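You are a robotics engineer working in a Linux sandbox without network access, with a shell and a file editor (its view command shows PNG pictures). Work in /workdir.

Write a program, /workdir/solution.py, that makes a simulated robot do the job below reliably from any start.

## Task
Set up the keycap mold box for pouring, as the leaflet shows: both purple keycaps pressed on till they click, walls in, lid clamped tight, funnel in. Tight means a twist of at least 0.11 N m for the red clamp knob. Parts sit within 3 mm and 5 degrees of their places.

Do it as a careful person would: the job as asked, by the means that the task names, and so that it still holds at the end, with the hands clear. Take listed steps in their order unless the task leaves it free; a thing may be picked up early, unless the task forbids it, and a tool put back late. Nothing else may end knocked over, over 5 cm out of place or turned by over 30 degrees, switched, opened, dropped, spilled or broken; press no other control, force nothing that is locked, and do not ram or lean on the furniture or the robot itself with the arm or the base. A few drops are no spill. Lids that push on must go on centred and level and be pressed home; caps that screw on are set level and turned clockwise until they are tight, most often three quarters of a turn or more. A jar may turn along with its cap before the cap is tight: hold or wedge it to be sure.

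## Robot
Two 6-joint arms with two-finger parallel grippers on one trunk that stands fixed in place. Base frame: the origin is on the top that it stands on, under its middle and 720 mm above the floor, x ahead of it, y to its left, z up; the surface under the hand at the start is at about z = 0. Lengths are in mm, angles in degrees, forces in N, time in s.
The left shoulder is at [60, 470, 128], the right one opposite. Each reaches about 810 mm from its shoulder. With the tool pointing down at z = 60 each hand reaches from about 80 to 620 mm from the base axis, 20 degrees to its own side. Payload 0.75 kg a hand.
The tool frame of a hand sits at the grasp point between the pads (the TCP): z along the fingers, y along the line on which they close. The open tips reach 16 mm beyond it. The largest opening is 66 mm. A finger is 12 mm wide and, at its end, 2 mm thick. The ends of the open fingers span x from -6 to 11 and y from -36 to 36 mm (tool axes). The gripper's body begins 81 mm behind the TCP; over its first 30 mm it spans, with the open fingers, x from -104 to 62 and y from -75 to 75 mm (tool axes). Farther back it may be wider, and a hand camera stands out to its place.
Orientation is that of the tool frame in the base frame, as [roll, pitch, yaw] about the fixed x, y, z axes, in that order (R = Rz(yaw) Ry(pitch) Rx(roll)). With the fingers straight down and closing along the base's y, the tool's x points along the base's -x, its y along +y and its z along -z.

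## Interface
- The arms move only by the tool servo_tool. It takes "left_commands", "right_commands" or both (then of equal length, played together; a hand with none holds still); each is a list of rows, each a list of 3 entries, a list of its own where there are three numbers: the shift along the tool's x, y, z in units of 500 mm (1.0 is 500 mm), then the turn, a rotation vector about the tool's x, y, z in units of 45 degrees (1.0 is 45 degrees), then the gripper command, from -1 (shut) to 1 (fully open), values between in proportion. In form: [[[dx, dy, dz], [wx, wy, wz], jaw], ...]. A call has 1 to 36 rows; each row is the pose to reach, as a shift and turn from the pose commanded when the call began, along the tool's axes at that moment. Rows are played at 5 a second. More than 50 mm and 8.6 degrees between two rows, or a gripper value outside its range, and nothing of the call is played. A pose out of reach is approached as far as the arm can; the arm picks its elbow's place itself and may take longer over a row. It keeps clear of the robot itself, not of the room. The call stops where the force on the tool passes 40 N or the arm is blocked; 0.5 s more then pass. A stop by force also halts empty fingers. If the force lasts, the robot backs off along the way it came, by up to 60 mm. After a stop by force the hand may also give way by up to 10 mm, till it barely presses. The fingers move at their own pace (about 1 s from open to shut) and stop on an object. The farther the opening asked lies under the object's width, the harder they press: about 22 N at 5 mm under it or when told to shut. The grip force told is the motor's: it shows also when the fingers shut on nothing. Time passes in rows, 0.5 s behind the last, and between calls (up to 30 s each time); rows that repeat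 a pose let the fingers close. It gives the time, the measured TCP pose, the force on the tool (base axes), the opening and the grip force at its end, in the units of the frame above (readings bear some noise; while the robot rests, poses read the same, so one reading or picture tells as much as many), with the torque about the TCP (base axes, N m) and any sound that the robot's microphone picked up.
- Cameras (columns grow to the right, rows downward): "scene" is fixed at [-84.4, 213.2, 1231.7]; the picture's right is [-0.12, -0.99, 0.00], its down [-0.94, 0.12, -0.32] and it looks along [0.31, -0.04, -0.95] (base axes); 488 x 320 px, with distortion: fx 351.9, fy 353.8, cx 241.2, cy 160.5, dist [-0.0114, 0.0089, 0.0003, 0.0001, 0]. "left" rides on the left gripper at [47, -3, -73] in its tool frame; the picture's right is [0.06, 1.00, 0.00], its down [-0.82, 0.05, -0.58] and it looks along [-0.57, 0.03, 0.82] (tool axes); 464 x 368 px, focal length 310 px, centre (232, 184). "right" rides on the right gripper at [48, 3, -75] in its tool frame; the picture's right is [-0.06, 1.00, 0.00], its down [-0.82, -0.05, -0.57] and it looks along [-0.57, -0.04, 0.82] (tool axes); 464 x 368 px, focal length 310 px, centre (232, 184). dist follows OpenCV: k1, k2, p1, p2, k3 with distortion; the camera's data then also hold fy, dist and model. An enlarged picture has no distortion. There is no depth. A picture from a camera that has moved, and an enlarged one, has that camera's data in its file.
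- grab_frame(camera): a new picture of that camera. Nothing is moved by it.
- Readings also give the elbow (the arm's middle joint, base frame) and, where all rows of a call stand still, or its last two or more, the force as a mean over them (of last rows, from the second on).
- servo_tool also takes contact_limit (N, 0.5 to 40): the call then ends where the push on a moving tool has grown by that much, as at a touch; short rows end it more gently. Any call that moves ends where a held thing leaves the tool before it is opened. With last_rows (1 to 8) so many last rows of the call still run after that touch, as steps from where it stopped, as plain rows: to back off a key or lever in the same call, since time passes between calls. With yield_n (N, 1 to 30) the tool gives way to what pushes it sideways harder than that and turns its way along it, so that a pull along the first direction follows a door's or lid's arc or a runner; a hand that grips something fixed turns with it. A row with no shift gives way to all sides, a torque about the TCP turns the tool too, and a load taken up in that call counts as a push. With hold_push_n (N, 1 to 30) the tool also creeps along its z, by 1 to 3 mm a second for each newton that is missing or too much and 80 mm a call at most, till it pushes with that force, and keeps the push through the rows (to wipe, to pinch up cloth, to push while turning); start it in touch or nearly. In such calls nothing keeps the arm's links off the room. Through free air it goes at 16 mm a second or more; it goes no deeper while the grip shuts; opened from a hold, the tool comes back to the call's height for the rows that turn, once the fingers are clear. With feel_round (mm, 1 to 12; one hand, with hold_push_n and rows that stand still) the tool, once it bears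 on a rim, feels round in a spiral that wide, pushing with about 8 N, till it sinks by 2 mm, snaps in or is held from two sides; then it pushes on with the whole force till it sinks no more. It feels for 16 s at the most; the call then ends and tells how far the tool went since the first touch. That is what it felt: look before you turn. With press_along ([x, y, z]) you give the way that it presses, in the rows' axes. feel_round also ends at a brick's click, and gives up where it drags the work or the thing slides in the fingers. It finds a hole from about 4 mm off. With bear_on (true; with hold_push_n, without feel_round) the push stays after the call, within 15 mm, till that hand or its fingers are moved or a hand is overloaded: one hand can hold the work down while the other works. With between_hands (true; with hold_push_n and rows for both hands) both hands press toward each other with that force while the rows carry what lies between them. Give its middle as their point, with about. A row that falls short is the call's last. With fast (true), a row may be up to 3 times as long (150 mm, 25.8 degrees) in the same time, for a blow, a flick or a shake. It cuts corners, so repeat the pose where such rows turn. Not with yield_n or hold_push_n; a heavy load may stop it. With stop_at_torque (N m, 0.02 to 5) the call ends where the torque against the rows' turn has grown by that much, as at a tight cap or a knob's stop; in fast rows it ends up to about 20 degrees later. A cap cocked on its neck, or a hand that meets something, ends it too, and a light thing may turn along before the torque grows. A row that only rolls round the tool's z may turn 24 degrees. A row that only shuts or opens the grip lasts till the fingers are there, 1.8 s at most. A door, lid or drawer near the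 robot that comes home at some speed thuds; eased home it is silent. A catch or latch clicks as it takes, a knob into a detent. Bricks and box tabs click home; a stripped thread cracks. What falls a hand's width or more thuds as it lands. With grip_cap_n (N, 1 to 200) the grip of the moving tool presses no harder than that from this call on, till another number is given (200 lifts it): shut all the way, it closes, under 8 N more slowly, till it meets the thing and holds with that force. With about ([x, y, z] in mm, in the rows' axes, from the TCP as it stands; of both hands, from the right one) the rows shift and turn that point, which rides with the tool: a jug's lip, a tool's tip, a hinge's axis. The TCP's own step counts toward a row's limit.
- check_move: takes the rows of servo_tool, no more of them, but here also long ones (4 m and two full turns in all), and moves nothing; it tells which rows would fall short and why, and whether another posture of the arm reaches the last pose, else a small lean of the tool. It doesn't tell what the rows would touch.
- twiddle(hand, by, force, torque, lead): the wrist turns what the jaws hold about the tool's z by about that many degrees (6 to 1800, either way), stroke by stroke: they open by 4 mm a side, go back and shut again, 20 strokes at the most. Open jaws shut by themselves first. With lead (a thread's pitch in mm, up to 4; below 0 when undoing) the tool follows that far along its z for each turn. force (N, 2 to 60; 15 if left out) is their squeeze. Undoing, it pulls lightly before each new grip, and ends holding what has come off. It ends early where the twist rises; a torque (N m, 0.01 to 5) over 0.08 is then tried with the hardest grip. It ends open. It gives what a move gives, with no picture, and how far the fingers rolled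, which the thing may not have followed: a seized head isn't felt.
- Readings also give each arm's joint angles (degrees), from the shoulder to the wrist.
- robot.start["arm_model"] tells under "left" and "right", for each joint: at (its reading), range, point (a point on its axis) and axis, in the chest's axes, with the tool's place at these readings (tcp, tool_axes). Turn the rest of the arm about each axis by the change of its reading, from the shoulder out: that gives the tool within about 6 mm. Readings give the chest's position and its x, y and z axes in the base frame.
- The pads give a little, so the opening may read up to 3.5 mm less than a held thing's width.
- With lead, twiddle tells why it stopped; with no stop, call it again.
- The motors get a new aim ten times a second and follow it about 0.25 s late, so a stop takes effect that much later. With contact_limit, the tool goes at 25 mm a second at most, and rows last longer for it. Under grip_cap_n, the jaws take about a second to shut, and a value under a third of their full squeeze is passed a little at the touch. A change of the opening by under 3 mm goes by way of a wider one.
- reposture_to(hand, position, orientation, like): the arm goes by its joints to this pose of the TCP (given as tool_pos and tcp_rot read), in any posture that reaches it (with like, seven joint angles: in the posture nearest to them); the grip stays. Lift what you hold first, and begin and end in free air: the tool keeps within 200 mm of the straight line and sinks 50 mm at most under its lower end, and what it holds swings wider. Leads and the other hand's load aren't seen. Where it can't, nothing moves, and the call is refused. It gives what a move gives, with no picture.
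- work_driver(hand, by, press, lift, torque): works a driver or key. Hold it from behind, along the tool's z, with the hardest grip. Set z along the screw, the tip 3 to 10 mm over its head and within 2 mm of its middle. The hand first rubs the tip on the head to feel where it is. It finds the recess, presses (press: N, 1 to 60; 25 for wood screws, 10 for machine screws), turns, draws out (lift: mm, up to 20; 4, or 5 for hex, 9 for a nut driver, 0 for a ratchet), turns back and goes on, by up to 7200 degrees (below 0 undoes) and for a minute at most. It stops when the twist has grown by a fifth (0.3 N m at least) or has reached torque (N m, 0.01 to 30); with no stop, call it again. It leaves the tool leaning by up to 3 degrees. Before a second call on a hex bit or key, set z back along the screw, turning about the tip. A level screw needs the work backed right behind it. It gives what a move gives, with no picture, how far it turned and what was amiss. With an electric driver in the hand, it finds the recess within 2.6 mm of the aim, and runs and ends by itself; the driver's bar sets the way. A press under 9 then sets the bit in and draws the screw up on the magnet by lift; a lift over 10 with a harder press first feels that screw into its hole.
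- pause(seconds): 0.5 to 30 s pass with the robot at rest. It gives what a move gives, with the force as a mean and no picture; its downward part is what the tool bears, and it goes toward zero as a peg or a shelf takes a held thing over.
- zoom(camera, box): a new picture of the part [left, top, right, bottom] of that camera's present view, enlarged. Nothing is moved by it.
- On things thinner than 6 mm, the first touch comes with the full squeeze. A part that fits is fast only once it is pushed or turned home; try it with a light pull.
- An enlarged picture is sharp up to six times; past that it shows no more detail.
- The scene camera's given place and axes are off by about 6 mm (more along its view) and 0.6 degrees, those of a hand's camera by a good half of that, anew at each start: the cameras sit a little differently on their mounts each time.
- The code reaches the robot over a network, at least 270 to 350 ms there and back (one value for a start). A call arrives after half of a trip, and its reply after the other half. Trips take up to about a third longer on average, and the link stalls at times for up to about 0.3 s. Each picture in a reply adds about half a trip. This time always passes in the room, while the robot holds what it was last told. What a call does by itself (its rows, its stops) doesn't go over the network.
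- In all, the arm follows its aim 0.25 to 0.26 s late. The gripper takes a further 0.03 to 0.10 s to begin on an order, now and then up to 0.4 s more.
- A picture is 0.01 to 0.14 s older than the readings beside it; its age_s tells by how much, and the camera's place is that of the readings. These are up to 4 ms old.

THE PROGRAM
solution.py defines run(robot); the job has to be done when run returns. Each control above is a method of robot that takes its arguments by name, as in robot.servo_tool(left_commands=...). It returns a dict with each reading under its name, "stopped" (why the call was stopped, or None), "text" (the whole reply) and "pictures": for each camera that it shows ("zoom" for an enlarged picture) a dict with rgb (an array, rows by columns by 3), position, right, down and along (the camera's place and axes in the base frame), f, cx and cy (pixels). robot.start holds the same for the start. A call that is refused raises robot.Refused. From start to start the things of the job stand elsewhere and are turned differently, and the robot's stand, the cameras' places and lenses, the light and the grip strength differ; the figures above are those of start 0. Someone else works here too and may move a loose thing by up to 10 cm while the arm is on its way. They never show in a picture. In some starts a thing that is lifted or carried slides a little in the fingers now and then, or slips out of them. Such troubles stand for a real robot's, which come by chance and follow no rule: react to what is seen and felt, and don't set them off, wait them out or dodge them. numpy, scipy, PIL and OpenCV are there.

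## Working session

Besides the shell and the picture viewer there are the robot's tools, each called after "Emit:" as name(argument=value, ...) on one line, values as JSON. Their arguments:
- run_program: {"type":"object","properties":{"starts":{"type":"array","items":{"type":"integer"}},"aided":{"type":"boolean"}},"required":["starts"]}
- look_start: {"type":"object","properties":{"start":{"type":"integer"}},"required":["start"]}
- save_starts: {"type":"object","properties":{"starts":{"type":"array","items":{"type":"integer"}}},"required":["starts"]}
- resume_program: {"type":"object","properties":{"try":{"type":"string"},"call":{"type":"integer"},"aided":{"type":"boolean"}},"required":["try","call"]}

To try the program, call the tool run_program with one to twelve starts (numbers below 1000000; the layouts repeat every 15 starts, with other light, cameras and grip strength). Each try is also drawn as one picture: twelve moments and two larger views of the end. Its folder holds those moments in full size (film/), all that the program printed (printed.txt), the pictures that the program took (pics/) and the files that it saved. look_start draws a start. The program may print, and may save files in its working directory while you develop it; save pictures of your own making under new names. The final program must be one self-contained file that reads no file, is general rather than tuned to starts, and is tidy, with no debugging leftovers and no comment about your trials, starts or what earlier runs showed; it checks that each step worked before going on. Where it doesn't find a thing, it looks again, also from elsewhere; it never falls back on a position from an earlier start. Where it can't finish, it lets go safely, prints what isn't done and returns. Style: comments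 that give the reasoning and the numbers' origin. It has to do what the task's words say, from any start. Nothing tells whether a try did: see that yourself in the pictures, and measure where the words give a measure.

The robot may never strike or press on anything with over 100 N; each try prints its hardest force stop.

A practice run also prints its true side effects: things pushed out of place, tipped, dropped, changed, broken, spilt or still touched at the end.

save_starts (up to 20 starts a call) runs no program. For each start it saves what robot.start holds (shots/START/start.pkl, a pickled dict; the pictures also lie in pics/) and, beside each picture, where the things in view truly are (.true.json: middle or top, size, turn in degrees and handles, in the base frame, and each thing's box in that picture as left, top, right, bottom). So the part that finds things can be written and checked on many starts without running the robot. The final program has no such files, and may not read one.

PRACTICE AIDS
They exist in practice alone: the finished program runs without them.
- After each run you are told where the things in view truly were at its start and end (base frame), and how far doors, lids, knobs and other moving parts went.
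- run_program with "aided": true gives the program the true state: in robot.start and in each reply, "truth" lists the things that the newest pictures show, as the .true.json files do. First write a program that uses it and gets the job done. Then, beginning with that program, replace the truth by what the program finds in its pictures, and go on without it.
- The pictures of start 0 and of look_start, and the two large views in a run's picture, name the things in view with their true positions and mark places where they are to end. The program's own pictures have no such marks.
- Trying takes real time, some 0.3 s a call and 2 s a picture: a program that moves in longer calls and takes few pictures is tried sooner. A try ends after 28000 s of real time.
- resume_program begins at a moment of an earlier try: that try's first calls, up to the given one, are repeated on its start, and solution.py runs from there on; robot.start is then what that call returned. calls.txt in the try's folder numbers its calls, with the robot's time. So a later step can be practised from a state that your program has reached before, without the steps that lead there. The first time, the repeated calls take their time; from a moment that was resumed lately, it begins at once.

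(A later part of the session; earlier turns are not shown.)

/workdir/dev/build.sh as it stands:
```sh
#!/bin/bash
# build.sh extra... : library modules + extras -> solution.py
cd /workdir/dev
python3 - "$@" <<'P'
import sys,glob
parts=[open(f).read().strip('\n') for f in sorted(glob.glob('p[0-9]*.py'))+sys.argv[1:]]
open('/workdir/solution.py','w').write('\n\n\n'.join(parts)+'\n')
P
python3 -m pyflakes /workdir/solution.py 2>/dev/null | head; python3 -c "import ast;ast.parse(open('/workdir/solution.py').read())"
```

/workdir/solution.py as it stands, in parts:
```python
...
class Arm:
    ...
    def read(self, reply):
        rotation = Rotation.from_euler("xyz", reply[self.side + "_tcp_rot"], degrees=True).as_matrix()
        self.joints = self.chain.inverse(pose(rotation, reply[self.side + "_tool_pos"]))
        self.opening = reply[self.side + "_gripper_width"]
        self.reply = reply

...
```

```bash
cd /workdir/dev && cat p4a_kinds.py p4b_find.py p5_chain.py p6_arm.py
```

```text
Rest = collections.namedtuple("Rest", "attitude yaws")      # a way to lie, and the turns that look different
Grasp = collections.namedtuple("Grasp", "pose width cost")  # the tool's pose in the part's frame


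def grasps(point, width, bites, leans, best_lean=0, closing=EY, approach=-EZ):
    """Grasps whose fingertips end a bite beyond a point. A lean below zero lowers the camera's side."""
    found = []
    for lean, bite in itertools.product(leans, bites):
        along = apply(turn(closing, lean), approach)
        tool = pose(np.c_[np.cross(closing, along), closing, along], point) @ shift(-TIP_X, 0, bite - TIP_Z)
        found.append(Grasp(tool, width, (abs(lean - best_lean) / 15) ** 1.5 + 0.6 * (bites[0] - bite)))
    return found


class Kind:
    """A kind of part: how it looks, may lie and may be held, and where it goes on the base.

    `twins` are the turns that leave it the same. `entry` is how far above its place it first
    meets what it goes into.
    """

    def __init__(self, name, shape, paint, rests, twins, holds, places, entry):
        self.name, self.shape, self.paint, self.places, self.entry = name, shape, paint, places, entry
        self.rests = [Rest(attitude, range(0, period, 15)) for attitude, period in rests]
        self.twins = [turn(EZ, 360 * k / twins) for k in range(twins)]
        self.round = twins > 4
        self.grasps = holds
        corners = shape.corners
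        self.middle = (corners.min(0) + corners.max(0)) / 2
        self.radius = np.linalg.norm(corners - self.middle, axis=1).max()


UPRIGHT = np.eye(4)
LEANS = (-36, -24, -12, 0, 12, 24, 36)
LID_LEVEL = PLATE_TOP + WALL_HEIGHT
LID_TOP = LID_LEVEL + LID_THICKNESS

KEYCAP = Kind("keycap", keycap_shape(), Paint(272, 18, 0.22), [(UPRIGHT, 90)], 4,
              grasps((0, 0, 5), 17.5, (2.5, 1, -0.5), LEANS),
              [shift(x, 0, PEDESTAL_TOP) for x in (STEM_X, -STEM_X)], 4)
LONG_WALL = Kind("long wall", wall_shape(81), Paint(163, 16, 0.22), [(UPRIGHT, 180)], 2,
                 grasps((0, 0, 25), 5, (3,), LEANS, -12),
                 [shift(0, y, PLATE_TOP) for y in (24, -24)], POST_TOP - PLATE_TOP)
SHORT_WALL = Kind("short wall", wall_shape(41), Paint(22, 5.5, 0.58), [(UPRIGHT, 180)], 2,
                  grasps((0, 0, 25), 5, (3, 1), LEANS, -12),
                  [shift(x, 0, PLATE_TOP) @ turn(EZ, 90) for x in (44, -44)], POST_TOP - PLATE_TOP)
LID = Kind("lid", lid_shape(), None, [(UPRIGHT, 180)], 2,
           grasps((0, 0, 3), 56, (2, 0.5, -1), LEANS),
           [shift(z=LID_LEVEL)], STUD_TOP - LID_LEVEL)
KNOB = Kind("knob", knob_shape(), Paint(2, 7, 0.38), [(UPRIGHT, 1)], 24,
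            grasps((-2, 0, 7), 25.5, (3, 1), (0,)),
            [shift(x, 0, LID_TOP) for x in (STUD_X, -STUD_X)], STUD_TOP - LID_TOP)
FUNNEL = Kind("funnel", funnel_shape(), Paint(44, 7, 0.58), [(UPRIGHT, 1), (turn(EX, 63), 360)], 24,
              grasps((0, 0, 36.5), 42, (4,), LEANS),
              [shift(z=LID_TOP - 11)], 11)
KINDS = [KEYCAP, LONG_WALL, SHORT_WALL, LID, KNOB, FUNNEL]      # in the leaflet's order
def edge_maps(picture, blur):
    """For eight directions, where the picture has a clear edge across that direction, give or take `blur` px."""
    image = cv2.GaussianBlur(picture.smooth, (0, 0), max(0.25 * blur, 0.3))
    dx, dy = (cv2.Sobel(image, cv2.CV_32F, a, 1 - a, scale=1 / 8) for a in (1, 0))
    xx, xy, yy = (dx * dx).sum(2), (dx * dy).sum(2), (dy * dy).sum(2)
    direction = 0.5 * np.arctan2(2 * xy, xx - yy)
    contrast = np.sqrt(xx + yy) / (25 + image.mean(2)) * np.hypot(1, 0.3 * blur)
    merit = np.clip((contrast - 0.008) / 0.04, 0, 1)
    merit[cv2.dilate(picture.silhouette(picture.blockers).astype(np.uint8), np.ones((9, 9))) > 0] = 0
    size = 2 * int(0.6 * blur) + 1
    maps = []
    for k in range(8):
        near = cv2.dilate(merit * np.cos(direction - np.float32(k * np.pi / 8)) ** 16, np.ones((size, size)))
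        near = cv2.GaussianBlur(near, (0, 0), 0.4 * blur)
        # In a cluttered part of the picture there are edges everywhere, so they tell less.
        maps.append(near - 0.6 * cv2.blur(near, (6 * size + 1,) * 2))
    return np.pad(np.array(maps), ((0, 0), (1, 1), (1, 1)))


def search(shape, picture, around, span, turns, step, others=(), tries=5):
    """Find a shape that stands up to `span` (x, y) from a pose, turned by one of `turns` about the vertical."""
    centre = around[:3, 3]
    grid = np.array([(x, y, 0) for x in np.arange(-span[0], span[0] + 1, step)
                     for y in np.arange(-span[1], span[1] + 1, step)])
    maps = edge_maps(picture, max(step * picture.scale(centre), 2.0))
    moved = (grid @ picture.camera[:3, :3]).astype(np.float32)
    guesses = []
    for degrees in turns:
        T = nudge(around, np.r_[0, 0, 0, 0, 0, np.radians(degrees)])
        eye = apply(inv(T), picture.eye)
        places, tangents, outs, _, rim = shape.outline(eye)
        keep = np.flatnonzero(~shape.hides(places + 0.05 * outs, eye) & (rim | (rim.mean() < 0.2)))
        keep = keep[::1 + len(keep) // 130]
        points = apply(T, places[keep])
        along = picture.project(apply(T, places[keep] + tangents[keep])) - picture.project(points)
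        bins = np.round(np.arctan2(along[:, 0], -along[:, 1]) * 8 / np.pi).astype(int) % 8
        c = apply(inv(picture.camera), points).astype(np.float32)[None] + moved[:, None]
        pixels = c[..., :2] * (picture.f / np.maximum(c[..., 2:], 1)) + (picture.centre + 1.5).astype(np.float32)
        pixels = np.clip(pixels, 0, picture.size + 1).astype(np.int32)
        scores = maps[bins, pixels[..., 1], pixels[..., 0]].mean(1)
        guesses += [(scores[i], shift(*grid[i]) @ T) for i in np.argsort(-scores)[:20]]
    starts = []
    for _, T in sorted(guesses, key=lambda guess: -guess[0]):
        if len(starts) < tries and all(apart(T, other)[0] > 2.5 * step or apart(T, other)[1] > 12 for other in starts):
            starts.append(T)
    fits = [fit(shape, T, [picture], 1.5 * step, spread=(15, 15, 8, 3, 3, 6), others=others) for T in starts]
    return max(fits, key=lambda found: found.score * found.count ** 0.25)


def on_ray(kind, attitude, picture, pixel, level):
    """The pose of a part that rests in this attitude at a level, with its middle seen at a pixel."""
    corners = apply(attitude, kind.shape.corners)
    middle = apply(attitude, kind.middle)
    return shift(*(picture.on_level(pixel, level + middle[2] - corners[:, 2].min()) - middle)) @ attitude


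def spot(kind, picture, others=(), level=BOARD_TOP / 2, allowed=lambda point: True):
    """Find the parts of one kind by their colour and shape. Gives a list of fits."""
    free = ~picture.silhouette(picture.blockers)
    mask = ((paint_score(picture.smooth, kind.paint) > 0.5) & free).astype(np.uint8)
    count, labels, boxes, centres = cv2.connectedComponentsWithStats(cv2.morphologyEx(mask, cv2.MORPH_OPEN, np.ones((2, 2))))
    found = []
    for label in range(1, count):
        left, top, width, height, area = boxes[label]
        point = picture.on_level(centres[label], level + 10)
        size = kind.radius * picture.scale(point)
        # A blob far too large is a T-shirt, one far too small a speck or a glint.
        if not (0.1 * size ** 2 < area < 6 * size ** 2 and 0.6 * size < max(width, height) < 3.5 * size and allowed(point)):
            continue
        window = np.clip([left - size, top - size, left + width + size, top + height + size],
                         0, np.tile(picture.size, 2)).astype(int)
        crop = np.s_[window[1]:window[3], window[0]:window[2]]
        blob = labels[crop] == label
        blob = cv2.morphologyEx(blob.astype(np.uint8), cv2.MORPH_CLOSE, np.ones((1 + int(size / 2),) * 2)) > 0

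        def overlap(T):
            covered = picture.silhouette([(kind.shape, T)], window) & free[crop]
            return (covered & blob).sum() / (covered | blob).sum()

        starts = []
        for rest in kind.rests:
            poses = [on_ray(kind, turn(EZ, yaw) @ rest.attitude, picture, centres[label], level) for yaw in rest.yaws]
            starts += sorted(((overlap(T), T) for T in poses), key=lambda start: -start[0])[:2]
        starts.sort(key=lambda start: -start[0])
        fits = [fit(kind.shape, T, [picture], 0.15 * kind.radius + 1.5, spread=(10, 10, 5, 10, 10, 15),
                    paint=kind.paint, others=others) for share, T in starts[:5] if share > 0.7 * starts[0][0] > 0.25]
        fits = [one._replace(score=one.score * overlap(one.pose)) for one in fits]
        if fits:
            found.append(max(fits, key=lambda one: one.score))
    return found
# ======================================================================================
# The arms
# ======================================================================================

# Waist, shoulder, elbow, forearm roll, wrist bend and wrist roll; the third reading is no joint.
JOINTS = [0, 1, 3, 4, 5, 6]
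# Planned poses keep about 10 degrees from the joints' stops, and away from a straight elbow or
# wrist, where a small move of the tool needs a large one of the joints.
LOWEST = np.array([-160, -90, 28, -95, 20, -163])
HIGHEST = np.array([160, 64, 168, 95, 116, 163])


class Chain:
    """The geometry of one arm. With all joints at zero it points up, the elbow kinked forward."""

    def __init__(self, model, chest):
        _, self.shoulder, elbow, _, wrist, _ = np.array(model["point"])[JOINTS] + chest
        self.upper, self.fore = norm(elbow - self.shoulder), norm(wrist - elbow)
        self.hand = norm(np.array(model["tcp"]) + chest - wrist)
        self.kink = model["at"][3] - angle(elbow - self.shoulder, wrist - elbow)

    def forward(self, q):
        return (shift(*self.shoulder) @ turn(EZ, -q[0]) @ turn(EY, q[1] + self.kink) @ shift(z=self.upper)
                @ turn(EY, q[2] - self.kink) @ shift(z=self.fore)
                @ turn(EZ, -q[3]) @ turn(EY, q[4]) @ turn(EZ, -q[5]) @ shift(z=self.hand))

    def inverse(self, T):
        """The joint angles for a tool pose, elbow up. Out of reach, the arm is stretched toward it."""
        wrist = T[:3, 3] - self.hand * T[:3, 2] - self.shoulder
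        cosine = (wrist @ wrist - self.upper ** 2 - self.fore ** 2) / (2 * self.upper * self.fore)
        bend = np.arccos(np.clip(cosine, -1, 1))
        slope = (np.arctan2(norm(wrist[:2]), wrist[2])
                 - np.arctan2(self.fore * np.sin(bend), self.upper + self.fore * np.cos(bend)))
        M = (turn(EY, -np.degrees(slope + bend)) @ turn(EZ, -heading(wrist)) @ T)[:3, :3]
        return np.array([-heading(wrist), np.degrees(slope) - self.kink, np.degrees(bend) + self.kink,
                         -heading(M[:2, 2]), angle(M[:, 2], EZ), -heading((-M[2, 0], M[2, 1]))])


# A joint rests short of its aim: by its sag under the arm's weight, and by its slack against its
# last motion, from friction. Degrees, from comparing aims with readings after free moves; the
# shoulder's figures hold at 400 mm of reach and grow with it.
SAG = np.array([0.0, -0.95, -0.42, 0.0, 0.0, 0.05])
SLACK = np.array([0.18, 0.66, 0.42, 0.18, 0.24, 0.2])


class Arm:
    """One arm and its camera. Poses are true ones: the readings with the joints' offsets added."""

    def __init__(self, robot, side):
        self.robot, self.side = robot, side
        self.chain = Chain(robot.start["arm_model"][side], robot.start["chest position"])
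        self.offsets = np.zeros(6)
        self.read(robot.start)
        self.aim = self.joints + self.lag(self.joints)      # what the motors are believed to have been told last
        self.goal = self.pose               # where that aim was meant to bring the tool
        self.jaw = OPEN
        self.given_mount = inv(self.pose) @ given_camera(robot.start["pictures"][side])
        self.mount = self.given_mount
        self.frame = Picture(robot.start["pictures"][side], np.eye(4))

    def read(self, reply):
        rotation = Rotation.from_euler("xyz", reply[self.side + "_tcp_rot"], degrees=True).as_matrix()
        self.joints = self.chain.inverse(pose(rotation, reply[self.side + "_tool_pos"]))
        self.opening = reply[self.side + "_gripper_width"]
        self.reply = reply

    @property
    def pose(self):
        return self.chain.forward(self.joints + self.offsets)

    def solve(self, T):
        return self.chain.inverse(T) - self.offsets

    def room(self, T):
        """How many degrees the joints have to spare at a pose; below zero it is out of reach."""
        q = self.solve(T)
        return min((q - LOWEST).min(), (HIGHEST - q).min())

    def play(self, aims, **options):
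        """Send joint aims as rows, within the rows' limits. Tells whether all were played."""
        poses = [self.chain.forward(self.aim)]
        for aim in aims:
            poses += line(poses[-1], self.chain.forward(aim), 48, 8.2)
        for first in range(0, len(poses) - 1, 36):
            steps = [inv(poses[first]) @ T for T in poses[first + 1:first + 37]]
            rows = [[(T[:3, 3] / 500).tolist(), (np.degrees(rotvec(T)) / 45).tolist(),
                     float(np.clip(2 * self.jaw / OPEN - 1, -1, 1))] for T in steps]
            self.read(self.robot.servo_tool(**{self.side + "_commands": rows}, **options))
            if self.reply["stopped"]:
                self.aim = self.joints + self.lag(self.joints)
                return False
        self.aim = aims[-1]
        return True

    def lag(self, q, way=0):
        """How far past q to aim for the joints to come to q, moving this way (each from -1 to 1)."""
        reach = self.chain.upper * np.sin(np.radians(q[1] + self.chain.kink)) + self.chain.fore * np.sin(np.radians(q[1] + q[2]))
        return (SAG + SLACK * way) * np.array([1, max(reach, 200) / 400, 1, 1, 1, 1])

    def follow(self, path, rest=1):
        """Go through joint positions in free air, aiming past each by what the joints fall short."""
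        ways = np.clip(np.diff([self.joints] + list(path), axis=0) / 0.2, -1, 1)
        aims = [q + self.lag(q, way) for q, way in zip(path, ways)]
        done = self.play(aims + aims[-1:] * rest)
        # The robot doesn't tell its aim, but in free air that lies within the slack of the reading.
        self.aim = np.clip(self.aim, *(self.joints + self.lag(self.joints, way) for way in (-1, 1)))
        self.goal = self.pose
        return done

    def move(self, T, step=30.0):
        """Go straight to a pose in free air, `step` mm a row."""
        return self.follow([self.solve(P) for P in line(self.pose, T, step)])

    def approach(self, T, back):
        """Come to a pose exactly, from `back` (a vector) before it.

        Friction makes small reversals unpredictable, so every joint comes from one side, in ever
        shorter steps, and each step is corrected by what the one before fell short.
        """
        goal = self.solve(T)
        lead = self.solve(shift(*back) @ T) - goal
        side = np.where(np.abs(lead) > SLACK, np.sign(lead), np.where(self.joints > goal, 1, -1))
        lead = side * np.maximum(np.abs(lead), 3 * SLACK)
        self.move(self.chain.forward(goal + lead + self.offsets))
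        bias = self.lag(goal, -side)
        for share in (0.55, 0.27, 0.1, 0.0):
            if not self.play([goal + share * lead + bias] * 2):
                return False
            bias = bias + 0.8 * (goal + share * lead - self.joints)
        self.goal = T
        return True

    def go_on(self, T, step=2.0, rest=1, **options):
        """Go on from the last exact goal to another, with the same allowance for the joints' lag.

        Where something is in the way, the arm presses on it with about 1.5 N for each mm.
        """
        bias = self.aim - self.solve(self.goal)
        aims = [self.solve(P) + bias for P in line(self.goal, T, step)]
        done = self.play(aims + aims[-1:] * rest, **options)
        self.goal = T if done else self.pose
        return done

    def hold_still(self, rows=1, **options):
        return self.play([self.aim] * rows, **options)

    def set_jaw(self, width):
        self.jaw = width
        self.hold_still(4)

    def look(self, box=None):
        """A picture from the hand's camera, or an enlarged one of a part of its view."""
        if box is None:
            data = self.robot.grab_frame(camera=self.side)["pictures"][self.side]
        else:
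            data = self.robot.zoom(camera=self.side, box=[float(v) for v in box])["pictures"]["zoom"]
        # The picture carries the camera's place by the readings, so these are fresh as well.
        self.joints = self.chain.inverse(given_camera(data) @ inv(self.given_mount))
        picture = Picture(data, self.pose @ self.mount)
        picture.blockers = [(hand_shape(round(min(self.opening, OPEN))), self.pose)]
        return picture

    def look_at(self, points, margin=20):
        """A picture enlarged so far that these points just fill it, four times at the most."""
        pixels = np.clip(self.frame.project(apply(inv(self.pose @ self.mount), points)), 0, self.frame.size)
        low, high = pixels.min(0) - margin, pixels.max(0) + margin
        half = self.frame.size * np.clip(np.max((high - low) / self.frame.size), 0.25, 1) / 2
        middle = np.clip((low + high) / 2, half, self.frame.size - half)
        return self.look(np.r_[middle - half, middle + half] if half[0] < 0.45 * self.frame.size[0] else None)

    def find_mount(self, data):
        """Find where the camera truly sits on the hand, from a picture of the open fingers."""
        picture = Picture(data, self.given_mount)
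        starts = [shift(*(self.given_mount[:3, 2] * depth + EY * across)) for depth in (-10, 0, 10) for across in (-3, 3)]
        best = max((fit(hand_shape(OPEN), start, [picture], 6, spread=(6, 6, 10, 1, 1, 1)) for start in starts),
                   key=lambda found: found.score)
        self.mount = inv(best.pose) @ self.given_mount
        return best.score > 0.8
```

```bash
cd /workdir/dev && cat p7_bench.py p8_job.py rec.py exp8.py sheet.py lib.py
```

```text
# ======================================================================================
# The bench: what stands where, and moving the arms clear of it
# ======================================================================================

WORK_AREA = np.array([[-20, -420], [600, 640]])     # the table top between the arms, as far as they reach
CLEAR_HEIGHT = 90.0                                 # above the studs and above everything that lies about


class Trouble(Exception):
    """A step went wrong; the text says how."""


class Thing:
    def __init__(self, shape, T, kind=None, score=1.0):
        self.shape, self.pose, self.kind, self.score = shape, T, kind, score

    @property
    def solid(self):
        return self.shape, self.pose

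    @property
    def middle(self):
        return apply(self.pose, self.kind.middle if self.kind else (0, 0, 20))

    @property
    def corners(self):
        return apply(self.pose, self.shape.corners)


def in_work_area(point):
    return bool(np.all((point[:2] > WORK_AREA[0]) & (point[:2] < WORK_AREA[1])))


def scene_picture(robot):
    """The scene camera's view of the work area, put together from tiles enlarged three times."""
    whole = robot.grab_frame(camera="scene")["pictures"]["scene"]
    coarse = Picture(whole)
    outline = coarse.project([(x, y, z) for x in WORK_AREA[:, 0] for y in WORK_AREA[:, 1] for z in (0, 100)]
                             + [(520, 500, 270)])
    low, high = np.clip([outline.min(0), outline.max(0)], 0, coarse.size - 1).astype(int)
    tile, size = coarse.size / 3, tuple(int(n) for n in 3 * (high - low))
    centre = 3 * (np.array([whole["cx"], whole["cy"]]) - low)
    plain = cv2.resize(coarse.rgb[low[1]:high[1], low[0]:high[0]], size).astype(np.float32)
    canvas = plain.copy()
    counts = np.ceil((high - low) / tile - 0.05).astype(int)
    for corner in itertools.product(*(np.linspace(low[a], max(high[a] - tile[a], low[a]), counts[a]) for a in (0, 1))):
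        corner = np.minimum(corner, coarse.size - tile)
        part = robot.zoom(camera="scene", box=np.r_[corner, corner + tile].tolist())["pictures"]["zoom"]
        ratio = 3 * whole["f"] / part["f"]
        warp = np.c_[ratio * np.eye(2), centre - 0.5 - ratio * (np.array([part["cx"], part["cy"]]) - 0.5)]
        image = cv2.warpAffine(part["rgb"][:, :, :3], warp, size, flags=cv2.INTER_CUBIC, borderMode=cv2.BORDER_REPLICATE)
        covered = cv2.dilate(cv2.warpAffine(np.ones(part["rgb"].shape[:2], np.uint8), warp, size), np.ones((7, 7))) > 0
        # Each tile has its own exposure; the plain picture gives a common one.
        canvas[covered] = image[covered] * np.median((plain[covered].sum(1) + 1) / (image[covered].sum(1) + 1.0))
    return Picture(dict(whole, rgb=np.clip(canvas, 0, 255).astype(np.uint8), f=3 * whole["f"], cx=centre[0], cy=centre[1]))


class Bench:
    def __init__(self, robot):
        self.robot = robot
        self.arms = [Arm(robot, side) for side in ("left", "right")]
        self.trunk = Thing(trunk_shape(), np.eye(4))
        self.leaflet = self.board = self.mold = None        # the mold is the base with all that is on it
        self.loose = []

    # ---------------------------------------------------------------- room to move

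    def things(self, without=None):
        return [thing for thing in [self.trunk, self.leaflet, self.board, self.mold] + self.loose
                if thing is not None and thing is not without]

    def clearance(self, T, opening, without=None, load=None):
        """How far (up to 40 mm) the hand at a pose, with points that it carries, is from everything."""
        near = apply(T, finger_points(round(opening)))
        if load is not None:
            near = np.vstack([near, apply(T, load)])
        body = apply(T, BODY_POINTS)
        gap = min(near[:, 2].min(), body[:, 2].min() - 2, 40)
        for thing in self.things(without):
            back = inv(thing.pose)
            # The body's points are 15 mm apart, and the leaflet's place is known only roughly.
            spare = 15 if thing is self.leaflet else 0
            gap = min(gap, thing.shape.distance(apply(back, near), 40 + spare) - spare,
                      thing.shape.distance(apply(back, body), 46 + spare) - 6 - spare)
        return gap

    def height(self, thing):
        """How far a thing seems to float above the table or the board."""
        corners = thing.corners
        points = np.vstack([corners] + [a + (corners - a) * share for a in corners[:8] for share in np.linspace(0.1, 0.9, 9)])
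        on_board = np.all(np.abs(apply(inv(self.board.pose), points)[:, :2]) < (300, 110), axis=1)
        return (points[:, 2] - BOARD_TOP * on_board).min()

    def travel(self, arm, T, load=None, without=None):
        """Bring the hand to a pose above the things, lifting the arm on the way as far as it needs."""
        start, goal = arm.joints, arm.solve(T)
        count = int(np.ceil(max(np.abs(goal - start).max() / 7, apart(arm.pose, T)[0] / 36, 1)))
        best = None
        for lift in (0, 4, 8, 14, 22, 32):
            raised = np.array([0, -lift, 0, 0, lift * (max(start[4], goal[4]) + lift < 120), 0])
            steps = int(np.ceil(lift / 4))
            path = [*np.linspace(start, start + raised, steps + 1), *np.linspace(start + raised, goal + raised, count + 1)[1:],
                    *np.linspace(goal + raised, goal, steps + 1)[1:]]
            poses = [arm.chain.forward(q + arm.offsets) for q in path]
            gaps = [min(self.clearance(P, arm.jaw, without, load), P[2, 3] - 60) for P in poses]
            margin = min(gaps) - min(gaps[0] - 2, gaps[-1] - 2, 20)
            if best is None or margin > best[0]:
                best = margin, path
            if margin > 0:
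                break
        if not arm.follow(best[1][1:]) or apart(arm.pose, T)[0] > 25:
            raise Trouble(f"the {arm.side} arm didn't get where it was sent")

    def park(self, arm):
        """Draw the arm in over its own side, out of the other's way and of the scene camera's view."""
        out = np.sign(arm.chain.shoulder[1])
        self.travel(arm, shift(*arm.chain.shoulder[:2], 300) @ turn(EZ, 55 * out) @ shift(x=190) @ turn(EY, 180))

    def use(self, arm):
        """Make room for an arm by parking the other."""
        for other in self.arms:
            if other is not arm and abs(other.pose[1, 3]) < 500:
                self.park(other)

    def viewpoints(self, arm, target, distance):
        """Poses, clear of everything, in which the hand's camera has a point just above the fingertips."""
        sight = arm.mount[:3, :3] @ arm.frame.ray((arm.frame.centre[0], 95))
        poses = []
        for yaw, (pitch, roll) in itertools.product(range(0, 360, 30), ((0, 0), (-22, 12), (-22, -12), (18, 0), (-35, 0))):
            T = turn(EZ, yaw) @ turn(EY, 180 + pitch) @ turn(EX, roll)
            T = shift(*(target - apply(T, arm.mount[:3, 3] + distance * sight))) @ T
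            if arm.room(T) > 2 and T[2, 3] > CLEAR_HEIGHT + TIP_Z and self.clearance(T, OPEN) > 25:
                poses.append(T)
        return poses

    # ---------------------------------------------------------------- finding things

    def survey(self):
        """Find what the scene camera shows. Its place is only roughly known, so all is 20 mm off at worst."""
        for arm in self.arms:
            self.park(arm)
        picture = scene_picture(self.robot)
        facing = turn(EZ, -90)      # the leaflet and the board stand so that the robot can read them
        if self.leaflet is None:
            self.leaflet = self.seek(leaflet_shape(), picture, shift(520, 450, 0) @ facing, (130, 230), range(-24, 25, 3), 8)
            self.board = self.seek(board_shape(), picture, shift(290, 100, 0) @ facing, (130, 230), range(-18, 19, 2), 8)
            self.mold = self.seek(base_shape(), picture, shift(240, 80, 5), (220, 280), range(0, 180, 6), 6)
            lid = self.seek(LID.shape, picture, self.board.pose @ shift(203, 40, 15), (110, 110), range(-90, 90, 5), 6)
            self.loose.append(Thing(LID.shape, lid.pose, LID, lid.score))
        for kind in KINDS:
            if kind.paint:
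                self.notice(kind, picture)
        return picture

    @staticmethod
    def seek(shape, picture, *where):
        found = search(shape, picture, *where)
        return Thing(shape, found.pose, score=found.score)

    def notice(self, kind, picture, least=0.12):
        """Enter the loose parts of one kind that a picture shows, and return them."""
        def allowed(point):
            # The leaflet has pictures of the parts, and parts on the mold are not loose.
            return in_work_area(point) and picture.shows(point, -1e4, [self.leaflet.solid])[0]

        seen = []
        for found in spot(kind, picture, [self.board.solid, self.mold.solid], allowed=allowed):
            thing = Thing(kind.shape, found.pose, kind, found.score)
            if found.score > least:
                self.loose = [old for old in self.loose if old in seen or old.kind is not kind
                              or norm(old.middle - thing.middle) > 28] + [thing]
                seen.append(thing)
        return seen

    def locate(self, thing, picture, span, others=()):
        """Fit the mold or the lid anew in a hand's picture, searching up to `span` mm round its place."""
        found = fit(thing.shape, thing.pose, [picture], 6, spread=(8, 8, 8, 3, 3, 3), others=others)
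        for reach, turns, step in ((30, range(-12, 13, 4), 3), (130, range(-90, 90, 5), 5)):
            if found.score < 0.62 and reach <= span:
                other = search(thing.shape, picture, thing.pose, (reach, reach), turns, step, others)
                found = max(found, other, key=lambda one: one.score)
        return found

    def calibrate(self, arm):
        """Find the offsets of an arm's joints from pictures of one thing, taken in very different postures."""
        self.use(arm)
        lid = [thing for thing in self.loose if thing.kind is LID]
        for distance, thing in itertools.product((215, 290), [self.mold] + lid):
            poses = self.viewpoints(arm, thing.middle, distance)
            if len(poses) >= 10:
                break
        joints = np.array([arm.solve(T) for T in poses]) * [1, 1, 1, 2, 2, 0.5]
        chosen = [int(np.argmin(np.abs(joints[:, 3]) + np.abs(joints[:, 5])))]
        while len(chosen) < min(6, len(poses)):
            chosen.append(int(np.argmax(np.linalg.norm(joints[:, None] - joints[chosen], axis=2).min(1))))
        views = []
        for index in chosen[:1] + sorted(chosen[1:], key=lambda i: joints[i, 5]):
            self.travel(arm, poses[index])
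            picture = arm.look_at(thing.corners, 70 if len(views) < 2 else 12)
            found = self.locate(thing, picture, 130)
            if found.score > 0.55:
                # No picture is trusted to better than 0.3 mm and 0.2 degrees.
                spread = np.linalg.inv(found.weight) + np.diag(np.r_[[0.3] * 3, np.radians([0.2] * 3)] ** 2)
                views.append((arm.joints, inv(arm.pose) @ found.pose, np.linalg.cholesky(np.linalg.inv(spread)).T))
                thing.pose = found.pose
                misfit = self.solve_offsets(arm, thing, views)
                note("view", arm.side, round(found.score, 2), round(misfit, 2), arm.offsets, thing.pose[:3, 3], tilt(thing.pose))
        return len(views) >= 4 and misfit < 2.0

    def solve_offsets(self, arm, thing, views):
        """The offsets with which all views show the thing at one place, resting on table or board."""
        usual = np.array([0.5, 0.6, 0.6, 1.0, 1.0, 3.0])      # degrees, from the task's 2 to 6 at the fingers
        guess = thing.pose
        level = self.height(thing) - (8 if thing.kind is LID else -1.4)
        level = guess[2, 3] - level

        def misses(x):
            T = nudge(guess, x[6:])
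            parts = [root @ difference(arm.chain.forward(q + x[:6]) @ seen, T) for q, seen, root in views]
            return np.concatenate(parts + [x[:6] / usual, [(T[2, 3] - level) / 0.7]])

        result = least_squares(misses, np.r_[arm.offsets, np.zeros(6)], x_scale=[1] * 9 + [0.01] * 3)
        arm.offsets, thing.pose = result.x[:6], nudge(guess, result.x[6:])
        return float(np.sqrt(np.mean(result.fun ** 2)))
# ======================================================================================
# Picking and placing
# ======================================================================================

Plan = collections.namedtuple("Plan", "cost arm grasp pick opening")


def above(T, low):
    """T raised so far that `low`, the height of its lowest point, clears everything."""
    return shift(z=max(CLEAR_HEIGHT - low, 25)) @ T


def drawn_back(T):
    """The tool drawn back along its fingers till their tips clear everything."""
    return T @ shift(z=-np.clip((CLEAR_HEIGHT + TIP_Z - T[2, 3]) / max(-T[2, 2], 0.6), 50, 110))


class Job(Bench):
    def strain(self, arm, poses):
        """What it costs an arm to take these poses: nothing with joints to spare, no end out of reach."""
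        room = min(arm.room(T) for T in poses)
        return np.inf if room < 0 else max(12 - room, 0) / 6 + abs(arm.solve(poses[0])[5]) / 300

    def pick_options(self, arm, thing, grasp):
        """The cheapest way for an arm to take a thing in one grasp: cost, tool pose, opening."""
        best = np.inf, None, None
        sunk = shift(z=-np.clip(self.height(thing), -4, 4) * (thing.kind is not LID))
        for twin in thing.kind.twins:
            T = thing.pose @ twin @ grasp.pose
            lean = 180 - tilt(T)
            if lean > 56 or abs(T[2, 1]) > 0.55:
                continue
            cost = self.strain(arm, [T, drawn_back(T), shift(z=60) @ T]) + abs(T[2, 1]) * 6
            cost += np.abs(arm.solve(T) - arm.joints)[3:].max() / 200
            for spare in (7, 4):
                if cost < best[0]:
                    opening = min(grasp.width + 2 * spare, OPEN)
                    gap = min(self.clearance(sunk @ T @ shift(z=-back), opening, thing) for back in (0, 8, 30, 80))
                    side_gap = min(self.clearance(sunk @ shift(z=4) @ T, opening, thing), 6)
                    total = cost + (7 - spare) / 2 + (6 - side_gap) / 2
                    if gap > 1.2 and total < best[0]:
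                        best = total, T, opening
        return best

    def place_options(self, arm, kind, held, width, targets, entry):
        """The cheapest way to bring a held part (its pose in the tool's frame) to a target: cost, part's pose."""
        best = np.inf, None
        for target, twin in itertools.product(targets, kind.twins):
            T = target @ twin @ inv(held)
            high = above(T, target[2, 3])
            cost = self.strain(arm, [T, high, shift(z=entry + 25) @ T])
            if cost < best[0]:
                gap = min(self.clearance(T, width + 4), self.clearance(high, width + 4))
                cost += max(4 - self.clearance(shift(z=3) @ T, width + 4), 0) / 2
                if gap > 0.4 and cost < best[0]:
                    best = cost, target @ twin
        return best

    def plan(self, thing, targets, arms):
        """The best arm and grasp that take a thing straight to one of the targets, or None."""
        best = None
        for arm, grasp in itertools.product(arms, sorted(thing.kind.grasps, key=lambda grasp: grasp.cost)):
            if best is None or grasp.cost < best.cost:
                cost, T, opening = self.pick_options(arm, thing, grasp)
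                if cost < np.inf:
                    cost += grasp.cost + self.place_options(arm, thing.kind, inv(grasp.pose), grasp.width, targets, thing.kind.entry)[0]
                if cost < (best.cost if best else np.inf):
                    best = Plan(cost, arm, grasp, T, opening)
        return best

    def look_again(self, arm, thing, close):
        """Find a thing anew with a hand's camera. Returns it, or None if it isn't near its place."""
        kind = thing.kind
        picture = arm.look_at(thing.corners, 30) if close else arm.look()
        if kind is LID:
            found = self.locate(thing, picture, 30 if close else 130)
            thing.pose = found.pose
            show(picture, [thing.solid], f"lid {found.score:.2f}")
            return thing if found.score > 0.55 else None
        self.loose.remove(thing)
        seen = self.notice(kind, picture, 0.3)
        show(picture, [one.solid for one in seen] + [self.board.solid], f"{kind.name} {[round(one.score, 2) for one in seen]}")
        seen = [one for one in seen if norm(one.middle - thing.middle) < 30]
        return min(seen, key=lambda one: norm(one.middle - thing.middle), default=None)

    def pick(self, thing, targets):
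        """Take a thing up so that it can go to one of the targets. Returns the arm and the part in its frame."""
        kind = thing.kind
        plan = self.plan(thing, targets, self.arms)
        for _ in range(3):
            if plan is None:
                raise Trouble(f"no grasp takes the {kind.name} there")
            arm = plan.arm
            self.use(arm)
            arm.jaw = OPEN
            self.travel(arm, drawn_back(plan.pick))
            thing = self.look_again(arm, thing, False)
            if thing is None:
                raise Trouble(f"the {kind.name} isn't where it was")
            old, plan = plan, self.plan(thing, targets, self.arms)
            if plan and plan.arm is arm and apart(plan.pick, old.pick)[1] < 25:
                break
        arm.jaw = plan.opening
        arm.move(drawn_back(plan.pick))
        arm.move(plan.pick @ shift(z=-32))
        arm.hold_still(2)
        relative = inv(thing.pose) @ plan.pick
        thing = self.look_again(arm, thing, True)
        if thing is None:
            raise Trouble(f"the {kind.name} isn't where it was")
        T = min((thing.pose @ twin @ plan.grasp.pose for twin in kind.twins), key=lambda T: apart(T, plan.pick)[1])
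        note("pick", kind.name, arm.side, round(plan.cost, 1), "tilt", round(tilt(thing.pose), 1), "height", round(self.height(thing), 1), d6(T, plan.pick))
        arm.approach(T, -22 * T[:3, 2])
        note("at", d6(arm.pose, T))
        held = Thing(kind.shape, inv(arm.pose) @ thing.pose, kind)
        arm.set_jaw(0)
        arm.hold_still(2)
        note("grip", arm.opening, arm.reply[arm.side + "_grip_force"], d6(arm.pose, T))
        self.loose.remove(thing)
        arm.move(shift(z=14) @ T, 5)
        arm.move(shift(z=60) @ T, 15)
        return arm, held, plan


import pickle, time, os
LOG = []
class Rec:
    """development recorder"""
    def __init__(s, robot): s._r = robot; s.start = robot.start; s.Refused = robot.Refused; s.truth = {}; s.note(robot.start); s.n = 0
    def note(s, r):
        for a in (r.get('truth') or []): s.truth[(a['name'], a.get('id', tuple(np.round(a['centre'], -1))))] = a
    def __getattr__(s, name):
        f = getattr(s._r, name)
        def call(**kw):
            r = f(**kw); s.n += 1
            LOG.append(dict(n=s.n, call=name, kw={k: v for k, v in kw.items() if 'commands' not in k}, r={k: v for k, v in r.items() if k != 'pictures'}))
            return r
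        return call
def keep(name, obj): pickle.dump(obj, open(name + '.pkl', 'wb'))
def pic_data(p): return dict(rgb=p.rgb, f=p.f, cx=p.centre[0] + .5, cy=p.centre[1] + .5, position=p.eye, right=p.camera[:3, 0], down=p.camera[:3, 1], along=p.camera[:3, 2])
np.set_printoptions(precision=2, suppress=True, linewidth=200)
def tool_at(x, y, z, yaw=0, lean=0): return shift(x, y, z) @ turn(EZ, yaw) @ turn(EY, 180 + lean)
def d6(A, B): return difference(A, B) * [1, 1, 1, 57.3, 57.3, 57.3]
NOTES = []
ROBOT = []
def note(*a):
    with open('notes.txt', 'a') as f: print(ROBOT[0].n if ROBOT else '', *[round(x, 2) if isinstance(x, float) else x for x in a], file=f)
SHOWN = []
def show(picture, items, text=''):
    k = len(SHOWN); SHOWN.append(1); im = cv2.resize(picture.rgb, None, fx=1.5, fy=1.5, interpolation=cv2.INTER_CUBIC)
    for j, (shape, T) in enumerate(items):
        pl, px, ac, to, rim = visible_edges(shape, T, picture, [it for i, it in enumerate(items) if i != j])
        for p in px[::2]: cv2.circle(im, tuple(np.round(((p + 0.5) * 1.5 - 0.5) * 16).astype(int)), 13, [(0, 255, 0), (255, 255, 0), (255, 0, 255), (0, 255, 255)][j % 4], -1, cv2.LINE_AA, 4)
    cv2.putText(im, f'{k} {text}', (4, im.shape[0] - 8), 0, .6, (255, 255, 255), 2)
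    cv2.imwrite(f'v{k:03d}.jpg', im[:, :, ::-1]); note(f'v{k:03d}', text)
    keep(f'v{k:03d}', dict(pic=pic_data(picture), items=[T for s, T in items], tool=picture.blockers[0][1] if picture.blockers else None, opening=2 * abs(picture.blockers[0][0].edges[0, 1]) if picture.blockers else None, text=text))
def run(robot):
    robot = Rec(robot); ROBOT.append(robot)
    try: work(robot)
    finally: keep('log', LOG)
def work(robot):
    J = Job(robot)
    for A in J.arms: A.find_mount(robot.start['pictures'][A.side])
    P = J.survey(); show(P, [t.solid for t in J.things()[1:]], 'scene')
    before = J.mold.pose.copy()
    note('cal', J.calibrate(J.arms[0]))
    d = (J.mold.pose - before)[:2, 3]
    for t in [J.leaflet, J.board] + J.loose: t.pose = shift(*d) @ t.pose
    J.arms = J.arms[:1]
    for kind in KINDS:
        for place in kind.places[:1 if kind is KNOB else 2]:
            things = sorted([t for t in J.loose if t.kind is kind], key=lambda t: -t.score)
            try: arm, held, plan = J.pick(things[0], [J.mold.pose @ place])
            except Trouble as e: note(e); continue
            def inhand(pic):
                T = arm.pose @ held.pose
                f = fit(kind.shape, T, [pic], 3, spread=(3, 3, 3, 3, 3, 3), paint=kind.paint)
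                note('inhand', round(f.score, 2), f.count, d6(inv(arm.pose) @ f.pose, held.pose), 'open', arm.opening); held.pose = inv(arm.pose) @ f.pose
            pic = arm.look_at(apply(arm.pose, held.corners)); inhand(pic); show(pic, [(kind.shape, arm.pose @ held.pose)], 'held')
            cost, target = J.place_options(arm, kind, held.pose, plan.grasp.width, [J.mold.pose @ place], kind.entry)
            if target is None: note('no place'); return
            place2 = inv(J.mold.pose) @ target
            J.travel(arm, above(target @ inv(held.pose), target[2, 3]), held.corners)
            for it in range(3):
                pic = arm.look(); hs = (kind.shape, arm.pose @ held.pose)
                f = J.locate(J.mold, pic, 30, [hs]); note('mold', round(f.score, 2), f.count, d6(f.pose, J.mold.pose)); J.mold.pose = f.pose
                if it: inhand(pic); note('miss', d6(inv(J.mold.pose) @ arm.pose @ held.pose, shift(z=kind.entry + 4) @ place2)); show(pic, [J.mold.solid, (kind.shape, arm.pose @ held.pose)], 'hover')
                T = J.mold.pose @ shift(z=kind.entry + 4) @ place2 @ inv(held.pose)
                if it < 2: arm.approach(T, 18 * J.mold.pose[:3, 2]); note('approach', d6(arm.pose, T))
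            rel = lambda: d6(inv(J.mold.pose) @ arm.pose @ held.pose, place2)
            for h in ([kind.entry - 1, kind.entry - 4, kind.entry - 8] + ([kind.entry - 12, kind.entry - 16] if kind is KEYCAP else [5, -4] if kind is not KNOB else [])):
                arm.go_on(J.mold.pose @ shift(z=h) @ place2 @ inv(held.pose), step=2); note('down', h, rel(), arm.reply['left_wrist_force'], arm.opening, [v for k, v in arm.reply.items() if 'sound' in k or 'hear' in k])
                if rel()[2] - h > 6 and kind is not KEYCAP: break
            pic = arm.look(); show(pic, [J.mold.solid, (kind.shape, arm.pose @ held.pose)], 'down')
            if kind is KNOB:
                r = robot.twiddle(hand='left', by=1500, torque=0.2, lead=1.0); arm.read(r); note(r['text'][:200], r['text'][-300:], rel())
            arm.go_on(shift(z=-1) @ arm.pose); arm.set_jaw(plan.grasp.width + 8); arm.move(shift(z=45) @ arm.pose, 10); arm.set_jaw(OPEN)
            pic = arm.look(); f = J.locate(J.mold, pic, 30, [(kind.shape, J.mold.pose @ place)]); note('mold', round(f.score, 2), d6(f.pose, J.mold.pose)); J.mold.pose = f.pose
            g = fit(kind.shape, f.pose @ place, [pic], 4, paint=kind.paint, spread=(3, 3, 6, 3, 3, 3), others=[J.mold.solid]); note('after', round(g.score, 2), d6(inv(f.pose) @ g.pose, place))
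            show(pic, [J.mold.solid, (kind.shape, g.pose)], 'after')
            J.mold.shape.add(kind.shape, place)
            arm.move(shift(z=30) @ arm.pose)
import sys,cv2,glob,numpy as np
run=glob.glob('/workdir/runs/'+sys.argv[1])[0]; cols=3; ims=[]
for a in sys.argv[2:]:
    if a.startswith('c'): cols=int(a[1:]); continue
    lo,hi=(a.split('-')+[a])[:2]
    for k in range(int(lo),int(hi)+1):
        im=cv2.imread(f'{run}/v{k:03d}.jpg')
        if im is not None: ims.append(im)
w=min(696,1500//cols); h=w*368//464; ims=[cv2.resize(i,(w,h),interpolation=cv2.INTER_AREA) for i in ims]
while len(ims)%cols: ims.append(ims[0]*0)
cv2.imwrite('/workdir/pics/sheet.png',np.vstack([np.hstack(ims[i:i+cols]) for i in range(0,len(ims),cols)]))
import glob
for f in sorted(glob.glob('/workdir/dev/p[0-9]*.py'))+['/workdir/dev/rec.py','/workdir/dev/tools.py']: exec(compile(open(f).read(),f,'exec'))
def mosaic(k):
    d=pickle.load(open(glob.glob(f'/workdir/runs/0*_start{k}/tiles.pkl')[0],'rb')); t=d['tiles']
    m=dict(t[0][0]); m['rgb']=np.vstack([np.hstack([x['rgb'] for x in row]) for row in t]); return m,d
```

```bash
cd /workdir/dev && ./build.sh rec.py exp8.py && python3 -c "
exec(open('/workdir/solution.py').read()); print('ok')"
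```

```text
ok
```

Emit:
run_program(starts=[1], aided=true)

```text
start 1: the program ran to its end; ended at 479 s after 241 calls; force stops 0; side effects: none; picture: runs/014_start1/film.png
truly, at the start (base frame, mm): mold box base middle [243.0, 150.0, 40.0], turned 82.0 degrees; long mold wall middle [332.0, 374.0, 24.0], turned -90.0 degrees; short mold wall middle [332.0, 282.0, 24.0], turned -90.0 degrees; long mold wall middle [277.0, 374.0, 24.0], turned -90.0 degrees; short mold wall middle [277.0, 282.0, 24.0], turned -90.0 degrees; white mold lid middle [312.0, -58.0, 18.0], turned -90.0 degrees; yellow pouring funnel middle [359.0, 99.0, 28.0], turned -73.0 degrees; purple master keycap middle [360.0, 344.0, 15.0], turned 130.0 degrees; red clamp knob middle [176.0, 26.0, 14.0], turned -153.0 degrees; purple master keycap middle [433.0, 190.0, 8.0], turned -163.0 degrees; red clamp knob middle [340.0, 217.0, 14.0], turned -128.0 degrees; folded purple t-shirt middle [321.0, -331.0, 31.0], turned -89.0 degrees; folded purple t-shirt middle [314.0, -326.0, 10.0], turned -91.0 degrees; teal t-shirt middle [556.0, -339.0, 28.0]; leaflet middle [523.0, 465.0, 133.0], turned -89.0 degrees; orange t-shirt middle [308.0, 619.0, 28.0]
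truly, at the end (base frame, mm): mold box base middle [244.0, 151.0, 40.0], turned 82.0 degrees; long mold wall middle [267.0, 147.0, 38.0], turned -98.0 degrees; short mold wall middle [250.0, 194.0, 38.0], turned -8.0 degrees; long mold wall middle [220.0, 154.0, 38.0], turned -98.0 degrees; short mold wall middle [238.0, 107.0, 38.0], turned -8.0 degrees; white mold lid middle [312.0, -59.0, 18.0], turned -90.0 degrees; yellow pouring funnel middle [359.0, 99.0, 28.0], turned -73.0 degrees; red clamp knob middle [253.0, 218.0, 73.0], turned -117.0 degrees; red clamp knob middle [340.0, 217.0, 14.0], turned -128.0 degrees; mold box kit board middle [272.0, 144.0, 11.0], turned -90.0 degrees; leaflet middle [523.0, 465.0, 133.0], turned -89.0 degrees; folded purple t-shirt middle [321.0, -331.0, 31.0], turned -89.0 degrees; folded purple t-shirt middle [314.0, -326.0, 10.0], turned -91.0 degrees
```

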